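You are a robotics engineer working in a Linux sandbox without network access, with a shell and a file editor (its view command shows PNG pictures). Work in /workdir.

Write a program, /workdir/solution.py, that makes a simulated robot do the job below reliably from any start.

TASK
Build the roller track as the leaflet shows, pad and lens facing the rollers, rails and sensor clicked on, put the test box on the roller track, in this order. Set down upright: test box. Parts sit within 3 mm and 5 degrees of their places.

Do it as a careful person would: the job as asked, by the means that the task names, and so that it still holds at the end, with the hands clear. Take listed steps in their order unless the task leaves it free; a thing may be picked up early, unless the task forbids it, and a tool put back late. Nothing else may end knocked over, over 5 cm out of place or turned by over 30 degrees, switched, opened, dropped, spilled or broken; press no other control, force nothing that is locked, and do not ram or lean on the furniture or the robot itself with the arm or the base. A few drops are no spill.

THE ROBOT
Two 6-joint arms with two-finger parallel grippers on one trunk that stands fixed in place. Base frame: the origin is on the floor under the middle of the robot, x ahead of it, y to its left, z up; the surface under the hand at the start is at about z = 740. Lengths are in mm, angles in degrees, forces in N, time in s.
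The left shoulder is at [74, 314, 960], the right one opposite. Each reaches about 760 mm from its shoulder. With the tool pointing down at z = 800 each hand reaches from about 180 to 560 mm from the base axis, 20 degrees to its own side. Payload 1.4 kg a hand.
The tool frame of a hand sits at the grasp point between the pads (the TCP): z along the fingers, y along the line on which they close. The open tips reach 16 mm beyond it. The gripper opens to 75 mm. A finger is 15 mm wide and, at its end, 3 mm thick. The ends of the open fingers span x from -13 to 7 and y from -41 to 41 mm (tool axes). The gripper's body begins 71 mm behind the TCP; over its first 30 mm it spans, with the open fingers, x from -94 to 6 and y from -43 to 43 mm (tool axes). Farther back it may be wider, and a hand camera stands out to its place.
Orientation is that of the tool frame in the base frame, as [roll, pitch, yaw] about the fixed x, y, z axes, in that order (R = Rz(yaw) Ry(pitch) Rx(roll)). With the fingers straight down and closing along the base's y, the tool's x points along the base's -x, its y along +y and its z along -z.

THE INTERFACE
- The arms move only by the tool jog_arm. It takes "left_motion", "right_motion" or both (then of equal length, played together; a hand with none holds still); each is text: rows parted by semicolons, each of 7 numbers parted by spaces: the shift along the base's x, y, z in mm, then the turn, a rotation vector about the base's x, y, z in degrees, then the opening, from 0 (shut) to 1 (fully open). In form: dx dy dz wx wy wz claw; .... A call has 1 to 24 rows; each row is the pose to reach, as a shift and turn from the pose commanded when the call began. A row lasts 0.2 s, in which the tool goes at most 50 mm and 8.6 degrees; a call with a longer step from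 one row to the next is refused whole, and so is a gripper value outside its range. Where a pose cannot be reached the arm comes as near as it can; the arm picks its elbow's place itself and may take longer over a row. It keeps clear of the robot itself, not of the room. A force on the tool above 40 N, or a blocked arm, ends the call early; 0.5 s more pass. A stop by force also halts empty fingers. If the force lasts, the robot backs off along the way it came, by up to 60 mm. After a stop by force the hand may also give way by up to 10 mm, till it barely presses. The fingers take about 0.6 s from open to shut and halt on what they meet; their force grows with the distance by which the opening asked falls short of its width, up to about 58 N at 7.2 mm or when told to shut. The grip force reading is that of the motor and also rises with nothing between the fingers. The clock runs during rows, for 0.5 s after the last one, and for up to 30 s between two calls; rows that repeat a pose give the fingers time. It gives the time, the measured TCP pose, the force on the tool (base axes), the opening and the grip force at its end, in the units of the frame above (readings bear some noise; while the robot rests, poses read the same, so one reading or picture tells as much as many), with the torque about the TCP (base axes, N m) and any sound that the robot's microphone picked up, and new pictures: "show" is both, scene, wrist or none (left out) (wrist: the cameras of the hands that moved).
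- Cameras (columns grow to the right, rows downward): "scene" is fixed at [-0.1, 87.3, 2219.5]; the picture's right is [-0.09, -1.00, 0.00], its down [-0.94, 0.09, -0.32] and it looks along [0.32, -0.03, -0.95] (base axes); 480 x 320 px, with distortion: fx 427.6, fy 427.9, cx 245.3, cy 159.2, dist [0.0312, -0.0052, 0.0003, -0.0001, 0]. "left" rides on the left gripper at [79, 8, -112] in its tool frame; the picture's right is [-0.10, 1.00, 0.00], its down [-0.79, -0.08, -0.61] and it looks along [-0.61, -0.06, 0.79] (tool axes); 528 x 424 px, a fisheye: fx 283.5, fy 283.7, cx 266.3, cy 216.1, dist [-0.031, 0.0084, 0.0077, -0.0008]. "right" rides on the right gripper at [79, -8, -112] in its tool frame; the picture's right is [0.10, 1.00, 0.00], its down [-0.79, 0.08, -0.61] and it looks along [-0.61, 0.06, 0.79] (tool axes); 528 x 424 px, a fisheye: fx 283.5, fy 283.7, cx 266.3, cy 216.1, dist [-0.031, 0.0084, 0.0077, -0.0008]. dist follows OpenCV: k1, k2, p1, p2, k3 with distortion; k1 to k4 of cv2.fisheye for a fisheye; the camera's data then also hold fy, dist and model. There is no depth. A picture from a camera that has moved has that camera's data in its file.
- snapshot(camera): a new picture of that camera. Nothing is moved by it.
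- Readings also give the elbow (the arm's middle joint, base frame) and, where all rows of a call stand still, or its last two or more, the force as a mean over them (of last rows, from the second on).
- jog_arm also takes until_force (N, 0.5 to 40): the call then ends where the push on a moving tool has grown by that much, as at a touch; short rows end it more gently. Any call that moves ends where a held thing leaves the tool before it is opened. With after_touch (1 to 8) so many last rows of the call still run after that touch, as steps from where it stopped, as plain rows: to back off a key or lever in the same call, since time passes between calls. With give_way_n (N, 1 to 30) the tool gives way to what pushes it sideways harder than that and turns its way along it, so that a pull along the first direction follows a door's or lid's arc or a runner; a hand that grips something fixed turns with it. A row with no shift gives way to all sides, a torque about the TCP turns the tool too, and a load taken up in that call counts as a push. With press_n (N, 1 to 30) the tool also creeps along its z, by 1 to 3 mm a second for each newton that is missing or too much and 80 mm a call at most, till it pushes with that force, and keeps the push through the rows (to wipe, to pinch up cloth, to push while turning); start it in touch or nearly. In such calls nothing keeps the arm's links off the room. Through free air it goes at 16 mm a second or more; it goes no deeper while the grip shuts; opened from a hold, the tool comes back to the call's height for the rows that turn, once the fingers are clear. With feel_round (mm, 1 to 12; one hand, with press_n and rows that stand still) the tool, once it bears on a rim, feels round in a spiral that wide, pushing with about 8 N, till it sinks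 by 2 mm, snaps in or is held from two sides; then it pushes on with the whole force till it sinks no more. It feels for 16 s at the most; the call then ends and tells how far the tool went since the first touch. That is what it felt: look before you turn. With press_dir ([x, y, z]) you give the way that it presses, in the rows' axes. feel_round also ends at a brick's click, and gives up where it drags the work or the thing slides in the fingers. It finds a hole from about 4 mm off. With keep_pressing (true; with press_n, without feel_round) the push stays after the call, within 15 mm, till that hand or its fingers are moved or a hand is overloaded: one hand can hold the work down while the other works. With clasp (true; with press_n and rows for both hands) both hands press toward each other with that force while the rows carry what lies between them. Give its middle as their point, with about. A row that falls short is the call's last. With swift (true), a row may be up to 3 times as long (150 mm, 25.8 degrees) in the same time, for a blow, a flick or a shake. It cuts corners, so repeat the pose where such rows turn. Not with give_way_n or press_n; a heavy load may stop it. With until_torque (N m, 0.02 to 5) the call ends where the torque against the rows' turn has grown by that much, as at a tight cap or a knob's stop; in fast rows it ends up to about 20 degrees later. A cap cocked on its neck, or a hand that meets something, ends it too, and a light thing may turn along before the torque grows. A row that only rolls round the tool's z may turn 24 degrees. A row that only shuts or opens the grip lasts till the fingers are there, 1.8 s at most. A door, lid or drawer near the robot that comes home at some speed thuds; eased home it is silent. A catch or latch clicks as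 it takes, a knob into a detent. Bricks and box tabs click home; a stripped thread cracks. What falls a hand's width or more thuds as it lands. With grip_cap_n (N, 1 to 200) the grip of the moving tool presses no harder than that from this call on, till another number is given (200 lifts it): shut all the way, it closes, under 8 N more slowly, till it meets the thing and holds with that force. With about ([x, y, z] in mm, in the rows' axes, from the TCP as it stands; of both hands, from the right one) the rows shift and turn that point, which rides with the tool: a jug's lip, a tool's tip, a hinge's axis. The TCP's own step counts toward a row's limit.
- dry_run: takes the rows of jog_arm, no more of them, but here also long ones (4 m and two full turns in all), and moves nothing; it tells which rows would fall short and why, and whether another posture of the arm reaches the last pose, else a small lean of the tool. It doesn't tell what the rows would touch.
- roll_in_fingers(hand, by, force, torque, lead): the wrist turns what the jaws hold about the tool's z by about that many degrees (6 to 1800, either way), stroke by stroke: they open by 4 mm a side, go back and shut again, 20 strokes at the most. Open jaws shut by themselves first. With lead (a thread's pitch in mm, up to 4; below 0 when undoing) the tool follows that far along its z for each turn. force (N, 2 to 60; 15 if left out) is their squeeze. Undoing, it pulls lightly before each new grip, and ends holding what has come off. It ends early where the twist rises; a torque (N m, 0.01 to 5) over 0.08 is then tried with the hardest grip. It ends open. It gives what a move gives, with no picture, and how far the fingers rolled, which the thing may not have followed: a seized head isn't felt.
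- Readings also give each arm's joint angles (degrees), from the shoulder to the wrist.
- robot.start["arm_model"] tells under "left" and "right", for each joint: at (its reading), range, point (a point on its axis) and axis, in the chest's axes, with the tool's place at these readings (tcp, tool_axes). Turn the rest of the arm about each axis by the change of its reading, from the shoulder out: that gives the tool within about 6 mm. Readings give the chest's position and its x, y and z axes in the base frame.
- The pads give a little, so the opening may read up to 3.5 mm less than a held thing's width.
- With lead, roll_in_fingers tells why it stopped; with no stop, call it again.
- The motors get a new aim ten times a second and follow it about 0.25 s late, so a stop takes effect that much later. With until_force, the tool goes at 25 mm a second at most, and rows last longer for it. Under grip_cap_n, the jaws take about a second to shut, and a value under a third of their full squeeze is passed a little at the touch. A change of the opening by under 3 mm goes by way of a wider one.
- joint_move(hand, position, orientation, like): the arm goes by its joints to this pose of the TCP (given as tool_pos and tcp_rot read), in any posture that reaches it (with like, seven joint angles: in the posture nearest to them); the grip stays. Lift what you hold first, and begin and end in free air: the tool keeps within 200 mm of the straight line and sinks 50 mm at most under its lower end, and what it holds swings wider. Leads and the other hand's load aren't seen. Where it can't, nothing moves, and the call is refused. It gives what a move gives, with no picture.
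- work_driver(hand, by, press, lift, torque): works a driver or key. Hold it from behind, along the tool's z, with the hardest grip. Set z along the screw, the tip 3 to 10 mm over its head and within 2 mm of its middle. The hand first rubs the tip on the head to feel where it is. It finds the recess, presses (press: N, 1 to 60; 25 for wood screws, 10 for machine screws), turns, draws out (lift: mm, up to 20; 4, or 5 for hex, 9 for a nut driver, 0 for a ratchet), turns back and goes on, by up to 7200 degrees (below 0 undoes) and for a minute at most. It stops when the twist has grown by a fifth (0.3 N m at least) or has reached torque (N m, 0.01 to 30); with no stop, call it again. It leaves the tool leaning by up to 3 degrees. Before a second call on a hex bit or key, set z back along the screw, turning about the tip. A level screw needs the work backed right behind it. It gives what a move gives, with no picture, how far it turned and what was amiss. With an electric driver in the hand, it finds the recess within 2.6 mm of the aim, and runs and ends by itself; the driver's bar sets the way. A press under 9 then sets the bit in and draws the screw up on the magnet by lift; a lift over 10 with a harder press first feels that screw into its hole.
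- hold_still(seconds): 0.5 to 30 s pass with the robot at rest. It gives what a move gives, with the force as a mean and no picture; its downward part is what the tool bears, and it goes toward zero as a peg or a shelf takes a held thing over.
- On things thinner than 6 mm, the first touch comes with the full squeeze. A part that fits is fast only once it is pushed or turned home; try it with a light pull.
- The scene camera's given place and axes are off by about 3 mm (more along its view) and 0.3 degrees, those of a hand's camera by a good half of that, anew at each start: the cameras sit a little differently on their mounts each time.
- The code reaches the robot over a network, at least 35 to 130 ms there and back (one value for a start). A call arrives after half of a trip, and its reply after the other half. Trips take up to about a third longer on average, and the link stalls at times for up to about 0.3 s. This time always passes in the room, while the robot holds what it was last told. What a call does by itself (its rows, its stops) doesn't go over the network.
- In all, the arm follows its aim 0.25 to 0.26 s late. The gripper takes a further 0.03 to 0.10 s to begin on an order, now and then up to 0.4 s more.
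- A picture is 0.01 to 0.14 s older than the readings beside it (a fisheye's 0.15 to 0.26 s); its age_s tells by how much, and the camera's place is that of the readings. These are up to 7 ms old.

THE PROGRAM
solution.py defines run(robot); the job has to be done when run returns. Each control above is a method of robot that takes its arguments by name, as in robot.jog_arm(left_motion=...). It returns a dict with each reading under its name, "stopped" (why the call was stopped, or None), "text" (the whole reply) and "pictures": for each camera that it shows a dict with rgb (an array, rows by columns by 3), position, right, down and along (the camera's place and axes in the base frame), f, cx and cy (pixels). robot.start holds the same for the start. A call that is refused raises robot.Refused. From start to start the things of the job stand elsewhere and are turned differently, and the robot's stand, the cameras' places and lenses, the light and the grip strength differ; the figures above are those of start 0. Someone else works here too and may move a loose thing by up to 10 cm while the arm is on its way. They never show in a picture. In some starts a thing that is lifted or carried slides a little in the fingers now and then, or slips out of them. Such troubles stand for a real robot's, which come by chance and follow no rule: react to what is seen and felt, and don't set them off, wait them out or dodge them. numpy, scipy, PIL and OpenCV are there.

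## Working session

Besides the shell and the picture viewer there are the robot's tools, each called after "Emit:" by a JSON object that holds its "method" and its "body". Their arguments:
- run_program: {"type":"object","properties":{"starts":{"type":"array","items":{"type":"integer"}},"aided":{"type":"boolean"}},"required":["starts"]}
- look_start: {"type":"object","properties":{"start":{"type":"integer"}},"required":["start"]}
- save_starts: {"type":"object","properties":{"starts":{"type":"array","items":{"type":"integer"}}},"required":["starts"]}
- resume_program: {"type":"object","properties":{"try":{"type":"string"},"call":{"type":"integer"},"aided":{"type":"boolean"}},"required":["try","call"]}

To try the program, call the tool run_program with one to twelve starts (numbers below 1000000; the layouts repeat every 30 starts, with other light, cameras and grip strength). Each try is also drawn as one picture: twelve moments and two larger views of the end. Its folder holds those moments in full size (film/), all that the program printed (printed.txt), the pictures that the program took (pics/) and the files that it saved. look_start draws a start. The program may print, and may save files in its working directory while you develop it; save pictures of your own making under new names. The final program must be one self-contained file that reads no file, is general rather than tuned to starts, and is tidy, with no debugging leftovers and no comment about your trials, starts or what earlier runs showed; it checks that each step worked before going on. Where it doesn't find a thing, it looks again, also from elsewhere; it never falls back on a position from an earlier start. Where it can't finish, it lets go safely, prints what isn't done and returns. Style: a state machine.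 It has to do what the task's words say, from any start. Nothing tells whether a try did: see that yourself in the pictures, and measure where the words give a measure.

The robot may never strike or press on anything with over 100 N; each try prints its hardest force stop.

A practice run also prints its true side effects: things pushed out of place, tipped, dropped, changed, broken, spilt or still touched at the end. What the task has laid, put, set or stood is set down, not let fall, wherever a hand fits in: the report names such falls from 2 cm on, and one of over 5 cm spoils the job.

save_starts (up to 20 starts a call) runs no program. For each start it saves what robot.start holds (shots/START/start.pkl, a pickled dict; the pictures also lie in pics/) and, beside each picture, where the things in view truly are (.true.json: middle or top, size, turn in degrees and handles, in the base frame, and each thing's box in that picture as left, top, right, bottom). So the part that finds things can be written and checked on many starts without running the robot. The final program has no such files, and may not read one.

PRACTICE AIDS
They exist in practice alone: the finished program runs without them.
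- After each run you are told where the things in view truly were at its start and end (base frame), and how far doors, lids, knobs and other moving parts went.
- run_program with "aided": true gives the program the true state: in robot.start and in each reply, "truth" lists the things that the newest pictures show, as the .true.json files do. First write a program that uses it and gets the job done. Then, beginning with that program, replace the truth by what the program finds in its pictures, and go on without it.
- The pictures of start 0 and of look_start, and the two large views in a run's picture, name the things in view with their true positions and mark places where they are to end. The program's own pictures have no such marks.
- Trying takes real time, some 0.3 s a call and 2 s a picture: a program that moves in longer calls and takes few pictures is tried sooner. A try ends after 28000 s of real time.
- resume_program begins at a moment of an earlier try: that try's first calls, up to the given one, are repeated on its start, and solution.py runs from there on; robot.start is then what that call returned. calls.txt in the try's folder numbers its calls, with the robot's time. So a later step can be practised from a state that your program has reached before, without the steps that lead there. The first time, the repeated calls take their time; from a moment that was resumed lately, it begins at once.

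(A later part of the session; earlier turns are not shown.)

```bash
cd /workdir/dev; cat src/p8*.py
```

```text
# ---------------------------------------------------------------------------------------------
# The job
# ---------------------------------------------------------------------------------------------

HOVER = 5.0
PATIENCE = 25
LOOKOUTS = [(-220, 0), (-100, -330), (-100, 330), (-40, 0), (100, -200), (100, 200), (-220, -250), (-220, 250), (-140, -500), (-140, 500)]


class Job(Worker):
    """The state machine: each state is a method that gives the next one.

    survey -> choose -> approach -> grasp -> bring -> align -> find_seat -> push_home -> release -> verify
    -> choose ... -> review -> finish. Trouble in any state leads to recover.
    """

    def __init__(self, robot):
        super().__init__(robot)
        self.troubles = self.attempts = 0
        self.sought = self.landing = self.given = None

    def run(self):
        state = self.survey
        while state and self.troubles < PATIENCE + 8:
            try:
                state = state()
            except Exception as trouble:    # besides Trouble: a refused call, or a sum that fails on an odd picture
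                log(traceback.format_exc()) if type(trouble) is not Trouble else None
                print(f'{state.__name__}: {trouble}')
                self.troubles += 1
                state = self.recover if self.troubles < PATIENCE + 5 else self.let_go
        undone = [kind.name for kind, seats in leaflet_steps() for seat in seats if not self.site.filled(seat)]
        print('Not done: ' + ', '.join(undone) if undone else 'The track is built and the test box is on it.')

    def scene(self):
        for hand in SIDE:
            self.park(hand)
        return View(self.robot.snapshot(camera='scene')['pictures']['scene'])

    def survey(self):
        """Maps all that is not built in; what the scene camera does not show is sought with the hands."""
        site, view, before = self.site, self.scene(), self.site.things
        site.things, site.cradle = [t for t in before if t.seat is not None or site.rests_in(site.frame, t)], None
        take_stock(site, view)
        middle = np.array([500, 0]) if site.frame is None else site.work_area()[0]
        places = list(middle + LOOKOUTS)
        if site.cradle is not None and any(kind.round for kind in site.missing()):
            places.insert(0, site.cradle[:2, 3])
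        for x, y in places:
            if site.missing():
                with suppress(Trouble):
                    take_stock(site, self.look_at(np.array([x, y, TABLE]), 380))
        if site.frame is None:
            print('The frame is not found.')
            return self.finish
        for hand, arm in self.arms.items():
            if not arm.sightings.places:
                self.fix_on_frame(self.look_at(site.frame[:3, 3], 320, hands=[hand]))
        return self.choose

    def choose(self):
        site = self.site
        if self.giver:
            return self.reach_over
        kind, seats = site.open_step()
        loose = [thing for thing in site.things if thing.seat is None]
        if kind is None:
            return self.review
        if self.troubles >= PATIENCE or not any(thing.kind is kind for thing in loose):
            return self.finish
        if not all(thing.sure for thing in loose):
            return self.inspect
        self.move, self.attempts = self.plan(kind, seats, loose), 0
        if self.move is None:
            print(f'There is no way to place the {kind.name}.')
            return self.finish
        self.sought = self.move.thing
        return self.approach

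    def plan(self, kind, seats, loose):
        """What has toppled is stood up first; then what is in the way is put by; then the step itself is done."""
        site = self.site
        for thing in loose:
            move = thing.kind.falls and not upright(thing.T) and plan_rescue(site, thing)
            if move:
                return move
        for thing in loose:
            if thing.kind is not kind and site.in_the_way(thing):
                return plan_move(site, [thing]) or plan_dragging(site, thing)
            move = thing.kind is not kind is RAIL and len(seats) == 2 and gets_hemmed_in(site, thing) and plan_move(site, [thing])
            if move:
                return move
        things = [thing for thing in loose if thing.kind is kind]
        if kind.round:
            return plan_move(site, things, max(seats, key=lambda s: norm((site.frame @ s - things[0].T)[:2, 3])))
        things = [thing for thing in things if site.over_frame(thing) and not site.on_table(thing)] or things
        return plan_move(site, things, seats[0]) or plan_dragging(site, things[0])

    def inspect(self):
        """Looks at a part from close by, to tell its front from its back, or how it has fallen."""
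        thing, rays = next(thing for thing in self.site.things if not thing.sure), []
        self.sought = thing
        while not thing.sure:
            if len(rays) == 4:
                raise Trouble(f'the front of the {thing.kind.name} is not seen')
            self.find(self.look_over(thing, 190, rays, thing.kind.marked_faces), thing)
            if len(rays) == 4 and thing.fallen:
                thing.sure, thing.fallen = True, False
        return self.choose

    def approach(self):
        move = self.move
        self.take_turn(move.hand)
        self.arm.claw, self.arm.clicked = move.opening / FULL_OPENING, False
        planned = move.thing.T @ move.pick
        self.travel(backed(planned, LOOK_HEIGHT))
        view = self.arm.look()
        if not self.still_there(view, planned, True) or self.neighbours_moved(view):
            return self.replan
        return self.grasp if move.width else self.drag

    def replan(self):
        """The planned grasp does not suit after all. That counts as a small trouble, so that it cannot go on for ever."""
        self.troubles += 0.2
        return self.choose

    def still_there(self, view, planned, wide):
        """Finds the part that is to be picked up: whether the planned grasp still fits it."""
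        self.find(view, self.move.thing, wide)
        return self.move.thing.sure and close(planned, self.move.thing.T @ self.move.pick, 14, 6)

    def grasp(self):
        arm, move, thing = self.arm, self.move, self.move.thing
        planned = thing.T @ move.pick
        if not arm.reaches(planned):
            self.site.shunned[arm.hand].append(planned)
            return self.replan
        tips = carry(planned, grid([-7, 7], [-move.opening / 2, move.opening / 2], [16]))
        clearance = carry(thing.T, thing.kind.skin)[:, 2].max() + 9 - tips[:, 2].min()
        for _ in range(4):
            arm.move(backed(thing.T @ move.pick, clearance))
            if not self.still_there(arm.look(), planned, False):
                arm.move(backed(arm.true(), 40))
                return self.replan
            off = untwist(inv(backed(thing.T @ move.pick, clearance)) @ arm.true())
            log('   hover', off)
            if abs(off[1]) < 0.18 * (move.opening - move.width) and norm(off[:3]) < 5 and norm(off[3:]) < 2.5:
                break
        for attempt in range(4):
            arm.move(thing.T @ move.pick, step=12)
            log('   down', untwist(inv(thing.T @ move.pick) @ arm.true()))
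            if close(thing.T @ move.pick, arm.true(), 3 + attempt, 6):
                break
        else:
            raise Trouble('the fingers are held up above the part')
        off = untwist(inv(thing.T @ move.pick) @ arm.true()) * (1, 0, 1, 0, 1, 0)
        arm.set_opening(0, grip_cap_n=thing.kind.squeeze)
        self.check_grip(3 + 25 * abs(planned[2, 1]))    # a part that is gripped askew may tip into the fingers only as it is lifted
        self.held = self.gripped = inv(move.grasp @ twist(off))
        if self.giver:
            return self.take_over
        arm.move((backed if self.site.on_table(thing) else raised)(arm.true(), LOOK_HEIGHT), step=20)
        self.check_grip()
        return self.offer if move.in_the_air() else self.bring

    def drag(self):
        """Draws a part that cannot be gripped out into the open, with the shut fingertips pressed on its top."""
        arm, move, thing = self.arm, self.move, self.move.thing
        way = (move.rest - thing.T)[:3, 3]
        self.troubles += 1
        arm.set_opening(0, grip_cap_n=10)
        for _ in range(2):
            arm.move(raised(thing.T @ move.pick, 25), 12)
            self.find(arm.look(), thing, False)
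        tools = pose(np.outer(np.linspace(0, 1, int(norm(way) / 8) + 2), way)) @ thing.T @ move.pick
        aims = np.array([arm.loaded(arm.aim_for(tool, friction=0), 8) for tool in tools])
        with suppress(Trouble):
            arm.aim_at(aims[0], 6)
            arm.play(aims)
        thing.T = pose((arm.true() - tools[0])[:3, 3] * (1, 1, 0)) @ thing.T
        thing.doubt()
        arm.move(raised(arm.true(), LOOK_HEIGHT), 15)
        return self.choose

    def offer(self):
        """Holds out a part that had toppled."""
        arm = self.arm
        self.travel(self.tool_for(0), 0.8)
        view = arm.look()
        self.check_grip()
        self.find_in_hand(view, True)
        self.move.thing.T = arm.true() @ self.held
        self.site.waiting = arm_solids(arm.hand, arm.true(), arm.opening)
        self.giver, self.given, self.held, self.arm = arm, (self.move, self.held), None, self.arms[OTHER[arm.hand]]
        return self.reach_over

    def reach_over(self):
        giver, (move, held) = self.giver, self.given
        self.attempts += 1
        if self.attempts <= 3 and self.troubles < PATIENCE:
            self.move = plan_taking(self.site, move.thing, move.thing.T, giver.hand, giver.true(), move.opening)[0]
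            if self.move:
                return self.approach
        self.park(OTHER[giver.hand])
        self.site.shunned[giver.hand].append(move.place @ move.grasp)
        self.arm, self.move, self.held, self.gripped, self.giver, self.site.waiting = giver, move, held, held, None, []
        raise Trouble(f'the other hand cannot take the {move.thing.kind.name}')

    def take_over(self):
        """Both hands hold the part: the giver lets go and clears away."""
        taker, giver, held = self.arm, self.giver, self.held
        self.giver, self.held, self.site.waiting = None, None, arm_solids(taker.hand, taker.true(), taker.opening)
        try:
            giver.set_opening(self.given[0].opening)
            giver.move(backed(giver.true(), LOOK_HEIGHT), step=20)
            self.park(giver.hand)
        finally:
            self.arm, self.held, self.site.waiting = taker, held, []
            self.move = plan_ending(self.site, self.move, held) or self.move
        return self.bring

    def bring(self):
        """Carries the part to its place. If it has slid in the fingers, the end of the move is planned anew."""
        move = self.move
        self.travel(self.tool_for(move.thing.kind.entry + 35), 0.8)
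        self.check_grip()
        self.measure(wide=True)
        if close(inv(move.grasp), self.held, 6, 4) and strain(move.hand, self.arm.reading_for(self.tool_for(0))) < 60:
            return self.align
        self.move = plan_ending(self.site, move, self.held, move.seat) or move
        return self.align if close(self.move.place, move.place, 20, 15) else self.bring

    def measure(self, wide=False):
        """Looks at the held part and at what it is to go into; gives its feet's offsets from their places."""
        site, move, view = self.site, self.move, self.arm.look()
        self.check_grip()
        self.find_in_hand(view, wide)
        if move.seat is not None or site.rests_in(site.frame, Thing(move.thing.kind, move.rest)):
            self.fix_on_frame(view, wide)
        elif move.thing.kind.round:
            before = inv(site.cradle)
            self.find_cradle(view)
            move.place, move.rest = site.cradle @ before @ move.place, site.cradle @ before @ move.rest
        part, feet = self.arm.true() @ self.held, move.thing.kind.feet
        off = (carry(part, feet) - carry(move.place, feet)) @ move.rest[:3, :3]
        log('   feet', *off, 'turn', difference(move.place, part)[3:] @ move.rest[:3, :3])
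        return off

    def tool_for(self, height):
        """The pose of the tool that has the held part at a height over its place."""
        return raised(self.move.place, height) @ inv(self.held)

    def steer(self, shift=(0, 0)):
        """Brings the held part just over its seat, or by a shift beside it, and notes the aim that lands it there."""
        arm, move, kind = self.arm, self.move, self.move.thing.kind
        aside = pose(move.rest[:3, :2] @ shift)
        for attempt in range(6):
            arm.move(aside @ self.tool_for(kind.entry + HOVER), 12)
            off = np.abs(self.measure() - (*shift, kind.entry + HOVER)).max(0)
            if (off < np.array([*kind.aim, 4]) * (1 + 0.15 * attempt)).all():
                break
        if off.max() > 7:
            raise Trouble(f'the {kind.name} does not come over its seat')
        self.landing = raised(arm.aim_for(aside @ self.tool_for(0), friction=kind is not RAIL), kind.entry) @ self.held
        arm.clicked = False

    def align(self):
        kind = self.move.thing.kind
        if self.move.seat is None and not kind.round:
            return self.set_down
        self.steer()
        return self.find_pins if kind is RAIL else self.find_post if kind is SENSOR else self.push_home

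    def rub(self, rows, size, depths, forces):
        """Wiggles the part about the pose landing, with the depth and the push going from one value to another."""
        kind = self.move.thing.kind
        k, fraction = np.arange(rows), np.linspace(0, 1, rows)
        waves = np.c_[np.sin(3 * np.pi * fraction if kind.click else 1.4 * k), np.sin(1.4 * k), np.sin(0.85 * k)]
        waves = np.vstack([waves * size * kind.wiggle, np.zeros((2, 3))])
        depth, force = (np.interp(np.r_[fraction, 1, 1], (0, 0.8), values) for values in (depths, forces))
        shifts = np.c_[waves[:, :2], -depth] @ self.move.rest[:3, :3].T
        aims = displaced(self.landing, np.c_[shifts, waves[:, 2:] * (0, 0, 1)]) @ inv(self.held)
        with suppress(Trouble):     # a blocked arm only ends the push; the look that follows tells how it went
            self.arm.play(np.array([self.arm.loaded(aim, push) for aim, push in zip(aims, force)]))

    def correct_landing(self, x=1, y=1, yaw=1):
        """Takes the error that the arm is seen to make out of landing, along the chosen axes of the seat."""
        R, error = self.move.rest[:3, :3], difference(self.arm.true() @ self.held, self.move.place)
        self.landing = displaced(self.landing, np.r_[R @ (error[:3] @ R * (x, y, 0)), 0, 0, yaw * error[5]])

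    def ease_off(self, height):
        self.arm.aim_at(raised(self.landing, height) @ inv(self.held))

    def push_home(self):
        """Lowers a part that does not click into its seat. Once its slots guide it, it only has to sit right across."""
        kind, depth = self.move.thing.kind, 0
        for attempt in range(5):
            self.rub(8, 1, (depth, kind.entry), (0, 4 if kind.round else 2))
            off = self.measure()
            height, astray = off[:, 2].max(), norm(off[:, :2].mean(0) * kind.play)
            guided = height < max(kind.entry / 2, 5)
            if guided and (attempt == 4 or height < 5 + 2 * attempt and astray < 1.3 + 0.2 * attempt):
                return self.release
            self.correct_landing(*(kind.play + (kind is BOX,) if guided else ()))
            depth = kind.entry - 8 if guided else -HOVER
            self.ease_off(-depth)
        raise Trouble(f'the {kind.name} does not go home')

    def find_pins(self):
        """Rubs a rail over its pins with a light push till it drops onto them."""
        move, entry, depth = self.move, self.move.thing.kind.entry, 0
        for _ in range(5):
            self.rub(22, 1, (depth, depth), (1, 3.5))
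            off = self.measure()
            self.correct_landing()
            if off[:, 2].min() < entry - 4 and np.abs(off[:, :2]).max() > 5:
                raise Trouble('the rail is beside its pins')
            if self.arm.clicked or off[:, 2].max() < entry - 4.5:
                return self.click_home if close(move.place, move.rest, 5, 2) else self.release
            depth = max(entry - off[:, 2].mean(), 1) if off[:, 2].min() < entry - 3 else 0
            self.ease_off(-depth or HOVER)
        raise Trouble('the rail does not find its pins')

    def find_post(self):
        """Lowers the sensor onto its post. Where it stays on top, it is tried a little to one side."""
        arm, move = self.arm, self.move
        across = np.cross((move.place @ move.grasp)[:3, 1], (0, 0, 1)) @ move.rest[:3, :2]
        for shift in (1.8, -1.8, 0, 3.3, -3.3, 0):
            arm.aim_at(raised(self.landing, -SENSOR.entry - 1) @ inv(self.held), 4)
            off = self.measure()
            if arm.clicked or off[0, 2] < 5.5 and norm(off[0, :2]) < 5:
                return self.click_home
            arm.move(raised(arm.true(), SENSOR.entry + HOVER + 2 - off[0, 2]), 8)
            self.steer(shift * across)
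        raise Trouble('the sensor does not find its post')

    def click_home(self):
        entry = self.move.thing.kind.entry
        for force in (5, 8, 12):
            if not self.arm.clicked:
                self.rub(8, 0.3, (entry, entry), (force - 4, force))
        return self.release

    def set_down(self):
        """Stands a part on the table."""
        self.arm.move(self.tool_for(12), 12)
        self.arm.aim_at(self.arm.loaded(self.arm.aim_for(self.tool_for(-2)), 3), 6)
        return self.release

    def release(self):
        arm, move = self.arm, self.move
        arm.aim_at(raised(arm.aim_for(arm.true()), -3))
        if not upright(move.thing.T):
            move.thing.doubt()
        move.thing.T, self.held = move.rest, None
        arm.set_opening(move.opening)
        arm.move(backed(arm.true(), LOOK_HEIGHT), step=20)
        return self.press_home if move.seat is not None and move.thing.kind.click and not arm.clicked else self.verify

    def press_home(self):
        """Presses with the shut fingertips on a part that is on its pins but has not clicked."""
        arm, move = self.arm, self.move
        top = carry(move.rest, (move.grasp[0, 3], 0, move.thing.kind.half[2]))
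        tool = pose(top, (move.place @ move.grasp)[:3, :3]) @ inv(SHUT_TIPS)
        arm.set_opening(0, grip_cap_n=10)
        for _ in range(2):
            arm.move(raised(tool, 22), 12)
            self.fix_on_frame(arm.look())
        aim = arm.aim_for(tool)
        for force in (4, 8, 12, 16, 20, 24):
            if not arm.clicked:
                with suppress(Trouble):
                    arm.aim_at(arm.loaded(aim, force), 6)
                log('   press', force, difference(tool, arm.true()))
        arm.aim_at(aim)
        arm.move(raised(tool, 30))
        arm.claw = move.opening / FULL_OPENING
        arm.move(backed(move.place @ move.grasp, LOOK_HEIGHT))
        return self.verify

    def verify(self):
        """Looks at the part that was let go. One that is not in its place stays loose and is picked up again."""
        thing, view = self.move.thing, self.arm.look()
        if self.move.seat is not None and any(thing.kind.play) and not view.looks_down_on(thing.T):
            view = self.look_over(thing, 190, [])
        self.find(view, thing)
        return self.judge

    def judge(self):
        move, thing, kind = self.move, self.move.thing, self.move.thing.kind
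        off = untwist(inv(move.rest) @ thing.T)
        height = np.abs(carry(thing.T, kind.feet) - carry(move.rest, kind.feet))[:, 2].max()
        log('seated', off)
        if move.seat is None:
            return self.choose
        placed = height < 4 and abs(off[5]) < 4 and norm(off[:2]) < 4.5 and norm(off[:2] * kind.play) < 2.4 + 0.3 * thing.misses
        if self.arms[move.hand].clicked if kind.click else placed:
            shift = np.zeros(3) if kind.click else move.rest[:3, :2] @ off[:2]
            thing.seat, thing.T = move.seat, pose(shift) @ self.site.frame @ move.seat
        else:
            print(f'The {kind.name} is not in its place.')
            thing.misses += 1
            self.troubles += 1
            if placed and kind is RAIL and RAIL in self.site.dropped:    # upside down, it looks the same but does not click
                thing.T = thing.T @ turn(x=180)
        return self.choose

    def recover(self):
        arm = self.arm
        if self.load() and self.gripping():
            self.attempts += 1
            arm.move(raised(arm.true(), 45 * (arm.true()[2, 3] < TABLE + 170)), 8)
            if self.move.in_the_air():
                self.move.place = self.move.rest = self.move.start.T @ self.move.pick @ inv(self.move.grasp)
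            elif self.attempts % 3 == 0 or self.troubles >= PATIENCE:
                self.move.thing.misses += 1
                self.site.shunned[arm.hand].append(self.move.place @ self.move.grasp)
                self.move = plan_ending(self.site, self.move, self.held) or self.move
            return self.bring
        if self.move and self.move.hand == arm.hand and not arm.parked:
            self.site.shunned[arm.hand].append(self.move.thing.T @ self.move.pick)
            self.lose_load()
            with suppress(Trouble):
                arm.set_opening(max(self.move.opening, arm.opening))
                arm.move(backed(arm.true(), 50 * (arm.true()[2, 3] < TABLE + 130)))
        if self.giver:
            return self.reach_over
        return self.finish if self.troubles >= PATIENCE else self.look_again if self.sought else self.survey

    def lose_load(self):
        thing, held, self.held = self.load(), self.held, None
        if thing and thing.kind.falls:
            thing.T = self.arm.true() @ held
            thing.T[2, 3] = min(thing.T[2, 3], TABLE + thing.kind.half[2] + PLATE_TOP * self.site.over_frame(thing))
            thing.doubt()
            self.site.dropped.add(thing.kind)

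    def look_again(self):
        """Seeks the part in hand at its last place from other sides, before all is mapped anew."""
        thing, rays, self.sought = self.sought, [self.arm.ray()], None
        for distance in (230, 280, 230):
            view = self.look_over(thing, distance, rays)
            try:
                self.find(view, thing)
            except Trouble:
                if len(rays) > 2:
                    thing.doubt()
                continue
            return self.judge if self.move and self.move.thing is thing and close(self.move.rest, thing.T, 25, 25) else self.choose
        self.site.things.remove(thing)
        return self.survey

    def review(self):
        """With the hands clear, checks in the scene picture that the coloured parts are still in their places."""
        view = self.scene()
        seen, _ = fit_on_table(view, self.site.model(self.site.frame)[0], [self.site.frame])
        view.T = self.site.frame @ inv(seen) @ view.T
        for thing in self.site.things:
            if thing.kind is not ROLLER and colour_share(view, thing.kind, thing.T, self.hiders(view, [thing])) < 0.2:
                thing.seat, self.sought = None, thing
                raise Trouble(f'the {thing.kind.name} has left its place')

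    def let_go(self):
        """The last resort: lowers what is held till it touches something, and opens."""
        arm = self.arm
        if self.load():
            lowest = carry(arm.true() @ self.held, self.load().kind.skin)[:, 2].min()
            with suppress(Trouble):
                arm.aim_at(raised(arm.aim, TABLE - lowest - 10), 5, until_force=10)
            self.held = None
            arm.set_opening(self.move.opening)
            arm.move(backed(arm.true(), LOOK_HEIGHT))
        return self.finish

    def finish(self):
        for hand in SIDE:
            self.park(hand)


def run(robot):
    Job(robot).run()
```

```bash
cd /workdir/dev; cat src/p3*.py src/p4*.py
```

```text
# ---------------------------------------------------------------------------------------------
# Edge fitting. M is always the pose of a shape in the camera's axes.
# ---------------------------------------------------------------------------------------------

def sample(image, uv):
    uv = np.asarray(uv, np.float32)
    return cv2.remap(image, uv[..., 0], uv[..., 1], cv2.INTER_LINEAR, borderMode=cv2.BORDER_REPLICATE)


class View:
    """A picture, its camera, a mask of the pixels that the robot does not cover, and how the table's grey shows."""

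    def __init__(self, picture, grey=None):
        self.rgb = np.ascontiguousarray(picture['rgb'])
        self.smooth = cv2.GaussianBlur(self.rgb.astype(np.float32), (0, 0), 0.6)
        self.focal = np.array([picture['f'], picture.get('fy', picture['f'])])
        self.centre = np.array([picture['cx'], picture['cy']])
        self.bend, self.fisheye = np.asarray(picture['dist'], float), picture.get('model') == 'fisheye'
        U, _, Vt = np.linalg.svd(np.array([picture['right'], picture['down'], picture['along']], float).T)
        self.T = pose(picture['position'], U @ Vt)
        self.colours, self.free = {}, np.ones(self.rgb.shape[:2], np.uint8)
        if self.fisheye:
            rows, columns = np.indices(self.free.shape)
            self.free[np.hypot(columns - self.centre[0], rows - self.centre[1]) > 1.02 * self.focal[0]] = 0
        self.grey = self.table_grey() if grey is None else grey

    def table_grey(self):
        uv = self.pixels(grid(range(200, 700, 10), span(500, 10), [TABLE]))
        table = sample(self.smooth, uv[self.sees(uv)][None])[0]
        return np.median(table[table.sum(1) >= np.percentile(table.sum(1), 35)], 0)

    def project(self, P):
        k = self.bend
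        if self.fisheye:
            radius = np.maximum(np.hypot(P[..., 0], P[..., 1]), 1e-9)
            angle = np.minimum(np.arctan2(radius, P[..., 2]), 1.5)
            s = angle * angle
            scale = angle * (1 + s * (k[0] + s * (k[1] + s * (k[2] + s * k[3])))) / radius
            return P[..., :2] * scale[..., None] * self.focal + self.centre
        q = P[..., :2] / np.maximum(P[..., 2:], 1.0)
        s = np.minimum((q * q).sum(-1, keepdims=True), 2.0)
        skew = 2 * q * (q @ k[[3, 2]])[..., None] + s * k[[3, 2]]
        return (q * (1 + s * (k[0] + s * (k[1] + s * k[4]))) + skew) * self.focal + self.centre

    def pixels(self, points):
        """Where points of the base frame show."""
        return self.project(carry(inv(self.T), points))

    def looks_down_on(self, T):
        way = self.T[:3, 3] - T[:3, 3]
        return way[2] > 0.75 * norm(way)

    def sees(self, uv):
        height, width = self.free.shape
        u, v = np.rint(uv[..., 0]).astype(int), np.rint(uv[..., 1]).astype(int)
        inside = (u > 2) & (v > 2) & (u < width - 3) & (v < height - 3)
        return inside & (self.free[np.clip(v, 0, height - 1), np.clip(u, 0, width - 1)] > 0)

    def cover(self, P, margin):
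        """Takes the convex outline of points in camera axes out of the free pixels."""
        hull = cv2.convexHull(np.rint(np.clip(self.project(P), -2000, 2000)).astype(np.int32))
        cv2.fillConvexPoly(self.free, hull, 0)
        cv2.polylines(self.free, [hull], True, 0, 2 * margin + 1)

    def without(self, blocks):
        """A copy of the view with blocks (pose, low corner, high corner) covered."""
        view = copy.copy(self)
        view.free = self.free.copy()
        for T, low, high in blocks:
            corners = grid(*(np.linspace(a, b, 4) for a, b in zip(low, high)))
            view.cover(carry(inv(self.T) @ T, corners), 1)
        return view

    def cover_gripper(self, mount, opening):
        to_camera = inv(mount)
        for side in (1, -1):
            sections = []
            for z, thick, back in FINGER:
                inner = opening / 2 + 0.04 * (16 - z)
                sections.append([(FINGER_FRONT, side * inner, z), (FINGER_FRONT, side * (inner + thick), z),
                                 (back, side * inner, z), (back, side * (inner + 3), z)])
            sections.append([(x, y, -66) for x, y, _ in sections[-1]])
            for pair in zip(sections, sections[1:]):
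                self.cover(carry(to_camera, np.vstack(pair)), 2)
        for y in span(42, 14):
            self.cover(carry(to_camera, grid([-94, 6], [y - 7, y + 7], [-62, -90, -140])), 4)


def visible_edges(view, shape, M, others=()):
    """The shape's edge points that show, their pixels and the edges' normals there."""
    eye = inv(M)[:3, 3]
    points, tangents = shape.outline(eye)
    P = carry(M, points)
    uv = view.project(P)
    step = view.project(P + 0.2 * tangents @ M[:3, :3].T) - uv
    keep = np.flatnonzero(view.sees(uv) & (norm(step) * norm(P) > 0.06 * view.focal[0]))
    keep = keep[~shape.hides(eye, points[keep])]
    for other, M_other in others:
        back = inv(M_other)
        keep = keep[~other.hides(back[:3, 3], carry(back, P[keep]), 1.0)]
    return points[keep], uv[keep], step[keep][:, ::-1] * [-1, 1] / norm(step[keep])[:, None]


def edges_near(view, uv, normal, reach):
    """Offsets and strengths of the picture's four strongest edges along each normal."""
    offsets = np.arange(-reach - 2, reach + 3.0)
    line = uv[:, None] + offsets[:, None] * normal[:, None]
    aside = 1.2 * normal[:, None, ::-1] * [1, -1]
    profile = sum(sample(view.smooth, line + k * aside) for k in (-1, 0, 1)) / 3
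    slope = np.sqrt(((profile[:, 2:] - profile[:, :-2]) ** 2).mean(2)) / 2
    a, b, c = slope[:, :-2], slope[:, 1:-1], slope[:, 2:]
    peaks = np.where((b >= a) & (b > c) & view.sees(line[:, 2:-2]), b, 0)
    places = offsets[2:-2] + 0.5 * (a - c) / np.minimum(a - 2 * b + c, -1e-6)
    best = np.argsort(-peaks, axis=1)[:, :4]
    return np.take_along_axis(places, best, 1), np.take_along_axis(peaks, best, 1)


def soft_match(offsets, strengths, sigma):
    weights = np.clip((strengths - 1.5) / 5, 0, 1) * np.exp(-0.5 * np.minimum((offsets / sigma) ** 2, 60))
    total = weights.sum(1)
    return (weights * offsets).sum(1) / np.maximum(total, 1e-9), total / (total + 0.15)


def edge_maps(view, blur):
    """Edge strength in eight directions."""
    gx, gy = cv2.Sobel(view.smooth, -1, 1, 0, scale=1 / 8), cv2.Sobel(view.smooth, -1, 0, 1, scale=1 / 8)
    xx, yy, xy = (gx * gx).mean(2), (gy * gy).mean(2), (gx * gy).mean(2)
    strength, angle = np.clip((np.sqrt(xx + yy) - 1.5) / 6, 0, 1) * view.free, np.arctan2(2 * xy, xx - yy)
    return np.stack([cv2.GaussianBlur((strength * np.cos(angle - k * np.pi / 4)).astype(np.float32), (0, 0), blur)
                     for k in range(8)])


def direction_index(normal):
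    return np.rint(np.arctan2(normal[..., 1], normal[..., 0]) * 8 / np.pi).astype(int) % 8


def search(view, shape, M, about, moves, others=(), count=3):
    """The best few poses among M moved by each twist in moves, taken in the axes of the pose about."""
    points, uv, normal = visible_edges(view, shape, M, others)
    if len(points) < 8:
        return []
    every = slice(None, None, len(points) // 300 + 1)
    points, uv, direction = points[every], uv[every], direction_index(normal[every])
    maps = edge_maps(view, 1.5)
    flow = (view.project(carry(about @ twist(0.1 * np.eye(6)) @ inv(about) @ M, points)) - uv) * 10
    u, v = (np.clip(uv[:, i] + 0.5 + moves @ flow[:, :, i], 0, maps.shape[2 - i] - 1).astype(np.int32) for i in (0, 1))
    score = maps[direction, v, u].mean(1)
    found = []
    for _ in range(count):
        best = score.argmax()
        found.append(about @ twist(moves[best]) @ inv(about) @ M)
        score[np.hypot(u[:, ::8] - u[best, ::8], v[:, ::8] - v[best, ::8]).mean(1) < 4] = -1
    return found


class Fit:
    """A shape's fitted pose M, the share of its edge points that found an edge, and their number."""

    def __init__(self, M, share=0.0, count=0):
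        self.M, self.share, self.count = M, share, count

    def good(self, share=0.5, count=25):
        return self.share >= share and self.share * self.count >= count


def refine(view, shape, M, expected, about, spread, others=(), sigmas=(3, 2, 1.4, 1, 0.7, 0.7)):
    """Pulls M onto the picture's edges. It may leave expected by spread, in the axes of about."""
    stiffness = np.diag(4 / np.asarray(spread, float) ** 2)
    fit = Fit(M)
    for sigma in sigmas:
        points, uv, normal = visible_edges(view, shape, M, others)
        if len(points) < 8:
            return Fit(M)
        offsets, strengths = edges_near(view, uv, normal, int(2.5 * sigma + 1.5))
        nudged = view.project(carry(about @ twist(0.01 * np.eye(6)) @ inv(about) @ M, points))
        J = ((nudged - uv) * normal).sum(-1).T / 0.01
        away, step = untwist(inv(about) @ M @ inv(expected) @ about), np.zeros(6)
        for _ in range(4):
            residual, weight = soft_match(offsets - (J @ step)[:, None], strengths, sigma)
            A = J.T * weight / (sigma + 0.5) ** 2
            step += np.linalg.solve(A @ J + stiffness, A @ residual - stiffness @ (away + step))
        M = about @ twist(step) @ inv(about) @ M
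        fit = Fit(M, weight.mean(), len(weight))
    return fit


def best_fit(view, shape, starts, expected, about, spread, others=(), trust=0.0):
    """The best of the fits from several starts. To beat the first, another has to be better by trust."""
    fits = [refine(view, shape, M, expected, about, spread, others) for M in starts]
    most = max(fit.count for fit in fits)
    return max(fits, key=lambda fit: (fit.share + trust * (fit is fits[0])) * min(fit.count, 0.8 * most))


# ---------------------------------------------------------------------------------------------
# The arms
# ---------------------------------------------------------------------------------------------

JOINT_STIFFNESS = np.array([80, 80, 80, 10, 10, 10]) * 1000 * (np.pi / 180) ** 2   # N mm per degree, per degree
JOINT_FRICTION = np.array([0.17, 0.38, 0.22, 0.25, 0.22, 0.2])     # by so much a joint stops short of its aim
USUAL_BEND = np.array([0, 0.5, 1.0, 1.0, 0, 0])                    # by so much it truly lies beyond its reading


class Sightings:
    """Learns from camera fixes how the true tool pose differs from its reading (a Gaussian process)."""

    def __init__(self, hand):
        self.hand, self.places, self.errors, self.weights = hand, [], [], []

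    def place(self, T):
        q = joints_of(self.hand, posture_of(self.hand, T))
        map_error = np.eye(6)
        map_error[:3, 3:] = np.cross(np.eye(3), T[:3, 3] - (450, 0, TABLE)).T * np.pi / 180
        return q, joint_jacobian(self.hand, q), map_error * [6, 6, 2, 0.1, 0.1, 0.5]

    @staticmethod
    def covariance(a, b):
        apart = ((a[0] - b[0]) ** 2).sum() / 2
        return (a[1] @ b[1].T * (1.0 + 0.25 * np.exp(-apart / 45 ** 2)) + a[2] @ b[2].T
                + np.diag([0.5] * 3 + [0.02] * 3) * np.exp(-apart / 12 ** 2))

    def error(self, read):
        here = self.place(read)
        return here[1] @ USUAL_BEND + sum(self.covariance(here, p) @ w for p, w in zip(self.places, self.weights))

    def add(self, read, true):
        """The newest fix holds exactly; it replaces those that were made close by."""
        here = self.place(read)
        kept = [i for i, p in enumerate(self.places) if norm(p[0] - here[0]) > 12][-20:]
        self.places = [self.places[i] for i in kept] + [here]
        self.errors = [self.errors[i] for i in kept] + [difference(read, true) - here[1] @ USUAL_BEND]
        K = np.block([[self.covariance(a, b) for b in self.places] for a in self.places])
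        noise = np.r_[([2.0] * 3 + [0.1] * 3) * len(kept), [1e-6] * 6]
        self.weights = np.linalg.solve(K + np.diag(noise), np.concatenate(self.errors)).reshape(-1, 6)


def eased(count):
    """Fractions of a way that start and end gently."""
    speed = np.minimum(np.minimum(np.arange(count), np.arange(count)[::-1]) + 0.6, 2)
    return np.cumsum(speed) / speed.sum()


def cut_up(start, aims):
    """The aims, with more poses in between wherever a step is too long for one row."""
    rows = []
    for a, b in zip([start, *aims], aims):
        way = difference(a, b)
        count = int(max(norm(way[:3]) / 49, norm(way[3:]) / 8.5)) + 1
        rows += list(displaced(a, np.outer(np.arange(1, count + 1) / count, way)))
    return np.array(rows)


class Arm:
    """read is the pose that the motors report, aim the one last commanded, true() the best guess."""

    def __init__(self, robot, hand, sightings):
        self.robot, self.hand, self.mount = robot, hand, MOUNT[hand]
        self.sightings, self.calibrated, self.clicked, self.sag = sightings, False, False, np.zeros(6)
        self.grey = View(robot.start['pictures'][hand]).grey
        self.note(robot.start)
        self.aim, self.claw, self.parked = self.read, min(self.opening / FULL_OPENING, 1), False

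    def note(self, reply):
        angles = reply[f'{self.hand}_tcp_rot']
        self.read = pose(reply[f'{self.hand}_tool_pos'], Rotation.from_euler('xyz', angles, degrees=True).as_matrix())
        self.opening = reply[f'{self.hand}_grip_width']
        return self.listen(reply)

    def listen(self, reply):
        """A part snaps as it clicks on, and pops as it comes off again."""
        for line in reply['text'].split('\n'):
            if line.startswith('heard') and ('snap' in line or 'pop' in line):
                self.clicked = line.rfind('snap') > line.rfind('pop')
        return reply

    def true(self):
        return displaced(self.read, self.sightings.error(self.read))

    def ray(self):
        return self.true()[:3, :3] @ GAZE

    def reading_for(self, T):
        read = T
        for _ in range(3):
            read = displaced(T, -self.sightings.error(read))
        return read

    def rows(self, aims):
        return '; '.join(' '.join(f'{value:.3f}' for value in (*row, self.claw)) for row in difference(self.aim, aims))

    def aim_here(self, reply):
        """Makes the present reading the commanded pose, unless a stop has done so already."""
        here = self.read
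        if 'the commanded pose is now the measured one' not in reply['text']:
            self.note(self.robot.joint_move(hand=self.hand, position=list(reply[f'{self.hand}_tool_pos']),
                                            orientation=list(reply[f'{self.hand}_tcp_rot']),
                                            like=list(reply[f'{self.hand}_joint angles'])))
        self.aim = here

    def play(self, aims, **options):
        """Commands the poses one after the other."""
        aims = cut_up(self.aim, aims)
        for first in range(0, len(aims), 24):
            part = aims[first:first + 24]
            reply = self.note(self.robot.jog_arm(**{f'{self.hand}_motion': self.rows(part)}, **options))
            self.aim, self.parked = part[-1], False
            if reply['stopped'] or 'short by' in reply['text']:
                self.aim_here(reply)
                if reply['stopped'] or not close(self.read, aims[-1], 15, 5):
                    raise Trouble(f'the {self.hand} arm stopped: {reply["stopped"] or "out of reach"}')

    def aim_at(self, aim, step=25.0, **options):
        way = difference(self.aim, aim)
        count = int(max(norm(way[:3]) / step, norm(way[3:]) / 5) + 0.7) + 1
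        self.play(displaced(self.aim, eased(count)[:, None] * way), **options)

    def joints(self, T):
        return joints_of(self.hand, posture_of(self.hand, T))

    def aim_for(self, T, friction=1.0):
        """The aim at which the tool comes to rest at a true pose."""
        goal = self.joints(self.reading_for(T))
        beyond = friction * JOINT_FRICTION * np.tanh((goal - self.joints(self.read)) / 0.3)
        return tool_at(self.hand, within_limits(goal + self.sag + beyond))

    def move(self, T, step=25.0):
        """A straight move through free air to a true pose; what is left over teaches how the arm sags."""
        self.aim_at(self.aim_for(T), step)
        left_over = self.joints(self.reading_for(T)) - self.joints(self.read)
        if np.abs(left_over).max() < 2:
            self.sag = np.clip(self.sag + 0.2 * np.clip(left_over, -1, 1), -0.8, 0.8)

    def follow(self, way, pace=1.0):
        """Plays way(fractions), a path of aims, in as few rows as the pace allows."""
        for count in range(2, 200):
            aims = np.concatenate([self.aim[None], way(eased(count))])
            steps = difference(aims[:-1], aims[1:])
            if norm(steps[:, :3]).max() < 48 * pace and norm(steps[:, 3:]).max() < 8.4 * pace:
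                break
        self.play(aims[1:])

    def loaded(self, aim, force):
        """The aim at which the soft joints add a push straight down."""
        q = self.joints(aim)
        return tool_at(self.hand, within_limits(q - force * joint_jacobian(self.hand, q)[2] / JOINT_STIFFNESS))

    def set_opening(self, opening, **options):
        self.claw = float(np.clip(opening / FULL_OPENING, 0, 1))
        self.play(self.aim[None], **options)

    def reaches(self, T):
        """Whether the controller would let the tool go straight to a true pose."""
        return 'short' not in self.robot.dry_run(**{f'{self.hand}_motion': self.rows(self.aim_for(T)[None])})['text']

    def calibrate(self, view):
        """Finds from the fingers' edges how the camera sits on its mount."""
        shape, M = finger_shape(self.opening), inv(self.mount)
        starts = search(view, shape, M, np.eye(4), grid(span(4, 1), span(4, 1), span(3, 1.5), [0], [0], [0]))
        fit = best_fit(view, shape, starts, M, np.eye(4), (1.2, 1.2, 1.0, 0.12, 0.12, 0.12))
        if fit.good(0.6):
            self.mount, self.calibrated = inv(fit.M), True

    def come_to_rest(self):
        for _ in range(4):
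            before = self.read
            self.note(self.robot.hold_still(seconds=0.5))
            if close(before, self.read, 0.8, 0.2):
                break

    def look(self):
        self.come_to_rest()
        view = View(self.listen(self.robot.snapshot(camera=self.hand))['pictures'][self.hand], self.grey)
        if not self.calibrated:
            self.calibrate(view)
        view.cover_gripper(self.mount, self.opening)
        view.T = self.true() @ self.mount
        return view

    def anchor(self, view, T):
        """Takes T as the true pose of the camera in this view."""
        view.T = T
        self.sightings.add(self.read, T @ inv(self.mount))
```

```bash
cd /workdir/dev; sed -n 1,290p src/p5*.py
```

```text
# ---------------------------------------------------------------------------------------------
# The map and the planner
# ---------------------------------------------------------------------------------------------

TABLE_SOLIDS = [((400, 0, TABLE - 200), (900, 1200, 200), 0)]
ROBOT_SOLIDS = [((40, 0, 835), (109, 423, 20), 0), ((-20, 0, 900), (121, 141, 400), 0)]    # less the map's error
LEAFLET_SOLIDS = [((0, 160, -40), (212, 162, 41), 0)]
LOOK_HEIGHT = 75.0


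class Thing:
    """A part at pose T. seat is its pose in the frame once it is built in.

    sure tells whether it is known how it faces; fallen, that it may have come to rest anyhow near T.
    """

    def __init__(self, kind, T, seat=None):
        self.kind, self.T, self.seat = kind, T, seat
        self.sure, self.fallen, self.misses, self.shifts = not kind.front, False, 0, 0

    def doubt(self):
        if self.kind.falls:
            self.sure, self.fallen = False, True


class Obstacles:
    """Rounded boxes, each with the distance that one would like to keep from it."""

    def __init__(self, members):
        solids = [(T @ pose(middle), half, radius, wish) for T, group, wish in members for middle, half, radius in group]
        back, self.half, self.radius, self.wish = (np.array(column) for column in zip(*solids))
        self.back = inv(back)

    def distances(self, points, radii, only=slice(None)):
        """For points (... x n x 3) with radii: the least distance from each solid."""
        back = self.back[only]
        local = (points @ back[:, :3, :3].reshape(-1, 3).T).reshape(points.shape[:-1] + (-1, 3)) + back[:, :3, 3]
        out = np.abs(local) - self.half[only]
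        gap = np.sqrt((np.maximum(out, 0) ** 2).sum(-1)) + np.minimum(out.max(-1), 0)
        return (gap - np.reshape(radii, (-1, 1))).min(-2) - self.radius[only]

    def cost(self, points, radii):
        """For each set of balls: infinite if they touch, else rising as they come closer than wished."""
        flock = points.reshape(-1, 3)
        middle = (flock.min(0) + flock.max(0)) / 2
        near = self.distances(middle[None], norm(flock - middle).max() + 60) < 0
        gaps = self.distances(points, radii, near)
        lack = np.maximum(1 - gaps / self.wish[near], 0)
        return np.where(gaps.min(-1) < 0.8, np.inf, 40 * (lack ** 2).sum(-1))


def part_balls(kind):
    """Balls that roughly fill a part."""
    radius = min(kind.half.min(), 14)
    middles = grid(*(np.linspace(radius - h, h - radius, int((h - radius) / 10 + 0.99) + 1) for h in kind.half))
    return np.c_[middles, np.full(len(middles), radius + 2)]


def robot_balls(hand, tools, balls):
    """The balls that ride on the tool and those of the arm, for a stack of tool poses."""
    middles, radii = arm_balls(hand, posture_of(hand, tools))
    return np.concatenate([carry(tools, balls[:, :3]), middles], 1), np.r_[balls[:, 3], radii]


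def arm_solids(hand, tool, opening):
    middles, radii = robot_balls(hand, tool[None], gripper_balls(round(opening)))
    return [(middle, (0, 0, 0), radius) for middle, radius in zip(middles[0], radii)]


class Site:
    """Where everything stands, how each arm errs, and the tool poses at which a hand has had trouble.

    waiting holds the solids of an arm that stands still while the other works close by.
    dropped are the kinds of part that have slipped out, and may no longer be upright.
    """

    def __init__(self):
        self.frame = self.cradle = self.leaflet = None
        self.sightings = {hand: Sightings(hand) for hand in SIDE}
        self.things, self.waiting, self.dropped, self.shunned = [], [], set(), {hand: [] for hand in SIDE}

    def obstacles(self, without=None, wary=0):
        members = [(np.eye(4), TABLE_SOLIDS, 3), (np.eye(4), ROBOT_SOLIDS, 50), (self.leaflet, LEAFLET_SOLIDS, 35),
                   (self.frame, FRAME_SOLIDS, 6), (self.cradle, CRADLE_SOLIDS, 5), (np.eye(4), self.waiting, 30)]
        members += [(thing.T, thing.kind.solids, 5 if thing.kind.round or thing.seat is not None else 18)
                    for thing in self.things if thing is not without]
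        return Obstacles([(T, solids, wish + wary) for T, solids, wish in members if T is not None])

    def aversion(self, hand, tools):
        """The cost of tool poses that are like those at which the hand has had trouble."""
        return sum(40 * np.exp(-(norm(tools[:, :3, 3] - T[:3, 3]) / 30) ** 2 - (3 - (tools * T)[:, :3, :3].sum((1, 2))) / 0.06)
                   for T in self.shunned[hand])

    def work_area(self):
        """The middle and the reach of the table's top around the frame."""
        return self.frame[:2, 3] + (50, 0), np.array([290, 620])

    def bears(self, points):
        """Whether all the points (... x n x 3) are well within the table's edges."""
        middle, reach = self.work_area()
        return (np.abs(points[..., :2] - middle) < reach - 15).all((-1, -2))

    def missing(self):
        return [kind for kind, count in STOCK.items() for _ in range(count - sum(t.kind is kind for t in self.things))]

    def slots(self, holder):
        height = AXLE_HEIGHT if holder is self.frame else CRADLE_AXLE_HEIGHT
        return [holder @ pose((x, 0, height)) for x in SLOT_X]

    def taken(self, T):
        return any(norm(thing.T[:3, 3] - T[:3, 3]) < 12 for thing in self.things)

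    def rests_in(self, holder, thing):
        return thing.kind.round and holder is not None and any(norm(thing.T[:3, 3] - T[:3, 3]) < 8 for T in self.slots(holder))

    def model(self, holder, without=None):
        """The shape of the frame or the cradle with what is in it, and the things that it includes."""
        inside = [thing for thing in self.things if thing is not without
                  and (self.rests_in(holder, thing) or holder is self.frame and thing.seat is not None)]
        members = [(thing.kind.shape, carry(inv(holder), thing.T[:3, 3])) for thing in inside]
        return Shape.union([(FRAME if holder is self.frame else CRADLE, np.zeros(3))] + members), inside

    def over_frame(self, thing, margin=0):
        x, y, _ = carry(inv(self.frame), thing.T[:3, 3])
        return abs(x - 15) < 185 + margin and abs(y - 12) < 103 + margin

    def on_table(self, thing):
        return not thing.kind.round and thing.T[2, 3] < TABLE + thing.kind.half[2] + 15

    def built_up_to(self, kind):
        """A copy of the map as it will be when the turn of a kind of part comes."""
        site, steps = copy.copy(self), leaflet_steps()
        earlier = dict(steps[:[step[0] for step in steps].index(kind)])
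        site.things = ([thing for thing in self.things if thing.kind not in earlier]
                       + [Thing(sort, self.frame @ seat, seat) for sort, seats in earlier.items() for seat in seats])
        return site

    def in_the_way(self, thing):
        """Whether a loose part reaches in between the frame's plates."""
        x, y, _ = carry(inv(self.frame) @ thing.T, thing.kind.skin).T
        return thing.seat is None and not self.rests_in(self.frame, thing) and ((x > -145) & (x < 174) & (np.abs(y) < 66)).any()

    def filled(self, seat):
        return any(thing.seat is not None and np.allclose(thing.seat, seat) for thing in self.things)

    def open_step(self):
        """The first step that is not done: its kind of part and its empty seats."""
        for kind, seats in leaflet_steps():
            empty = [seat for seat in seats if not self.filled(seat)]
            if empty:
                return kind, empty
        return None, []

    def spots(self, thing):
        """Poses at which a part can be put by, each with a cost for the lack of room there."""
        if thing.kind.round:
            return [(T, 0) for holder in (self.frame, self.cradle) for T in self.slots(holder) if not self.taken(T)]
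        balls, obstacles = part_balls(thing.kind), self.obstacles(without=thing)
        middle, spots = self.work_area()[0], []
        for yaw in range(0, 360 // len(thing.kind.turns), 30):
            T = np.array([flat(x, y, yaw, TABLE + thing.kind.half[2]) for x, y in middle + grid(range(-250, 101, 50), span(450, 50))])
            room = obstacles.distances(carry(T, balls[:, :3]), balls[:, 3], slice(1, None)).min(1)
            x, y, _ = carry(inv(self.frame), T[:, :3, 3]).T
            good = self.bears(carry(T, balls[:, :3])) & (room > 22) & ((np.abs(x) > 190) | (np.abs(y) > 90))
            spots += [(spot, max(0, 60 - r) / 5) for spot, r in zip(T[good], room[good])]
        return spots


def blindness(kind, grasp):
    """The cost of a grasp in which the hand camera looks at the part end on, or has the fingers before its eye."""
    if kind.eye is None:
        return 0
    x, _, z = carry(inv(grasp), [kind.eye, np.multiply(kind.eye, (-1, -1, 1))]).T
    clear = ((x > 22) & (x < 79 + 0.02 * (z + 112)) & (z > -70)).any()
    return 12 * (not clear) + max(0, kind.half[2] + 40 - carry(grasp, CAMERA_PLACE)[2])


def grasps_of(kind, grips, leans):
    """Tool poses in the part's axes, with the width between the fingers and a cost for each."""
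    tools, widths, costs = [], [], []
    itself, thin = Obstacles([(np.eye(4), kind.solids, 1)]), np.eye(3)[kind.half[:2].argmin()]
    for axis, point, width, cost in grips:
        closing, body = np.eye(3)[axis], gripper_balls(opening_for(kind, width))
        body, ahead = body[body[:, 2] < -45], (0, 0, -1) if axis < 2 else -np.sign(point) * thin
        for y in (closing, -closing):
            for lean in leans:
                z = rot(lean * closing) @ ahead
                G = pose(point, np.c_[np.cross(y, z), y, z])
                crowding = 0.5 * max(0, 14 - itself.distances(carry(G, body[:, :3]), body[:, 3]).min()) ** 2
                if crowding < 50:
                    tools.append(G)
                    widths.append(width)
                    costs.append(cost + crowding + (blindness(kind, G) if axis < 2 else 0))
    return np.array(tools), np.array(widths), np.array(costs)


def opening_for(kind, width):
    return min(width + 2 * kind.gap, FULL_OPENING)


def lying_grips(kind):
    """Grips on a part that lies on its side: the sensor is taken by its sides, the others by top and bottom."""
    axes, depth = np.eye(3), np.maximum(19 - kind.half, kind.half - 14)
    if kind is SENSOR:
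        return [(1 - up, side * depth[up] * axes[up] + (0, 0, 12), 2 * kind.half[1 - up], 0) for up in (0, 1) for side in (1, -1)]
    up = kind.half[:2].argmin()
    return [(2, side * depth[up] * axes[up] + along * axes[1 - up], 2 * kind.half[2], (along / 28) ** 2)
            for side in (1, -1) for along in span(kind.half.max() - 15, 50)]


GRASPS = {kind: grasps_of(kind, kind.grips, span(75, 3.75 if kind is SENSOR else 7.5)) for kind in STOCK}
LYING_GRASPS = {kind: grasps_of(kind, lying_grips(kind), span(135 if kind is SENSOR else 60, 7.5)) for kind in STOCK if kind.falls}


def grasps_at(kind, T):
    """The grasps that suit a part that is upright, lies on its side or is upside down."""
    tools, widths, costs = GRASPS[kind]
    return LYING_GRASPS[kind] if abs(T[2, 2]) < 0.7 else (turn(x=180 * (T[2, 2] < 0)) @ tools, widths, costs)


def slants_of(kind):
    """A loose part tips and turns into fingers that close askew: the (tilt, twist, cost) that it allows."""
    tilts, twists = [0] if kind.round else span(44 if kind is RAIL else 22, 11), span(28, 14) if kind is SENSOR else [0]
    return [(tilt, twist, np.hypot(tilt, 0.7 * twist) ** 1.5 / 3.7) for tilt in tilts for twist in twists]


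def cants_of(kind):
    """A rail can be started on its pins a little canted, and pressed home afterwards."""
    return [(0, 0, 0)] + [(tilt, 0, 40 + tilt ** 2) for tilt in span(16, 4) if tilt and kind is RAIL]


def backed(T, distance):
    """A tool pose drawn back the way that open fingers leave a part: upward, square to their closing line."""
    y = T[..., :3, 1]
    way = (0, 0, 1) - y * y[..., 2:]
    return pose(T[..., :3, 3] + distance * way / np.maximum(norm(way), 1e-6)[..., None], T[..., :3, :3])


def strain(hand, tools):
    """The cost of working near the ends of the joints, at these tool poses and above them."""
    u = posture_of(hand, tools)
    room = np.minimum(joint_room(hand, u), joint_room(hand, u + [0, 0, 0.7 * LOOK_HEIGHT, 0, 0, 0]) + 4)
    return np.where(room < -2.5, np.inf, np.maximum(25 - room, 0) ** 2 / 40 + 12 * np.maximum(4 - room, 0))


class Stance:
    """All the ways in which one hand can hold a part at one pose, with their costs.

    Reach is reckoned for all at once; the room for the gripper and the arm's error only when a grasp is asked about.
    """

    def __init__(self, site, hand, thing, T, obstacles, slants=((0, 0, 0),), grasps=None):
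        self.hand, self.kind, self.T, self.obstacles, self.sightings = hand, thing.kind, T, obstacles, site.sightings[hand]
        self.grasps = grasps or GRASPS[thing.kind]
        rolls = [turn(y=angle) for angle in (span(40, 8) if thing.kind.round else [0])]
        square = (T @ np.array([a @ b for a in thing.kind.turns for b in rolls])[:, None] @ self.grasps[0]).reshape(-1, 4, 4)
        hinge, up = np.cross(square[:, :3, 1], (0, 0, 1)), np.tile((0, 0, 1), (len(square), 1))
        tools = np.concatenate([displaced(square, np.c_[abs(tilt) / 6 * up, tilt * hinge + twist * up]) for tilt, twist, _ in slants])
        lean = np.degrees(np.arccos(np.clip(-tools[:, 2, 2], -1, 1)))
        cost = strain(hand, tools) + site.aversion(hand, tools) + (lean / 13) ** 2 + np.repeat([s[2] for s in slants], len(square))
        cost[np.abs(tools[:, 2, 1]) > 0.8] = np.inf
        self.tools, self.cost = tools.reshape(-1, len(self.grasps[0]), 4, 4), cost.reshape(-1, len(self.grasps[0]))
        self.checked = np.zeros(self.cost.shape, bool)

    def tool(self, g):
        return self.tools[self.cost[:, g].argmin(), g]

    def screened(self, tool):
        """Whether something stands between the hand camera and the top of the part."""
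        line = np.linspace(raised(self.T, self.kind.half[2])[:3, 3], carry(tool, CAMERA_PLACE), 20)
        return self.obstacles.distances(line[1:], 0).min() < 1

    def firm(self, g):
        """Whether the cheapest way with grasp g was checked for room; if not, it is now."""
        t = self.cost[:, g].argmin()
        if self.checked[t, g]:
            return True
        balls = gripper_balls(opening_for(self.kind, self.grasps[1][g]))
        way = np.array([backed(self.tools[t, g], distance) for distance in (0, 15, 40)])
        self.cost[t, g] += self.obstacles.cost(*robot_balls(self.hand, way, balls)).max()
        if self.cost[t, g] < np.inf:
            planned, read = strain(self.hand, np.array([way[0], displaced(way[0], -self.sightings.error(way[0]))]))
            self.cost[t, g] += max(0, min(read, 150) - planned) + 25 * self.screened(way[2])
        self.checked[t, g] = True
        return False


def facing_like(kind, T, like):
```

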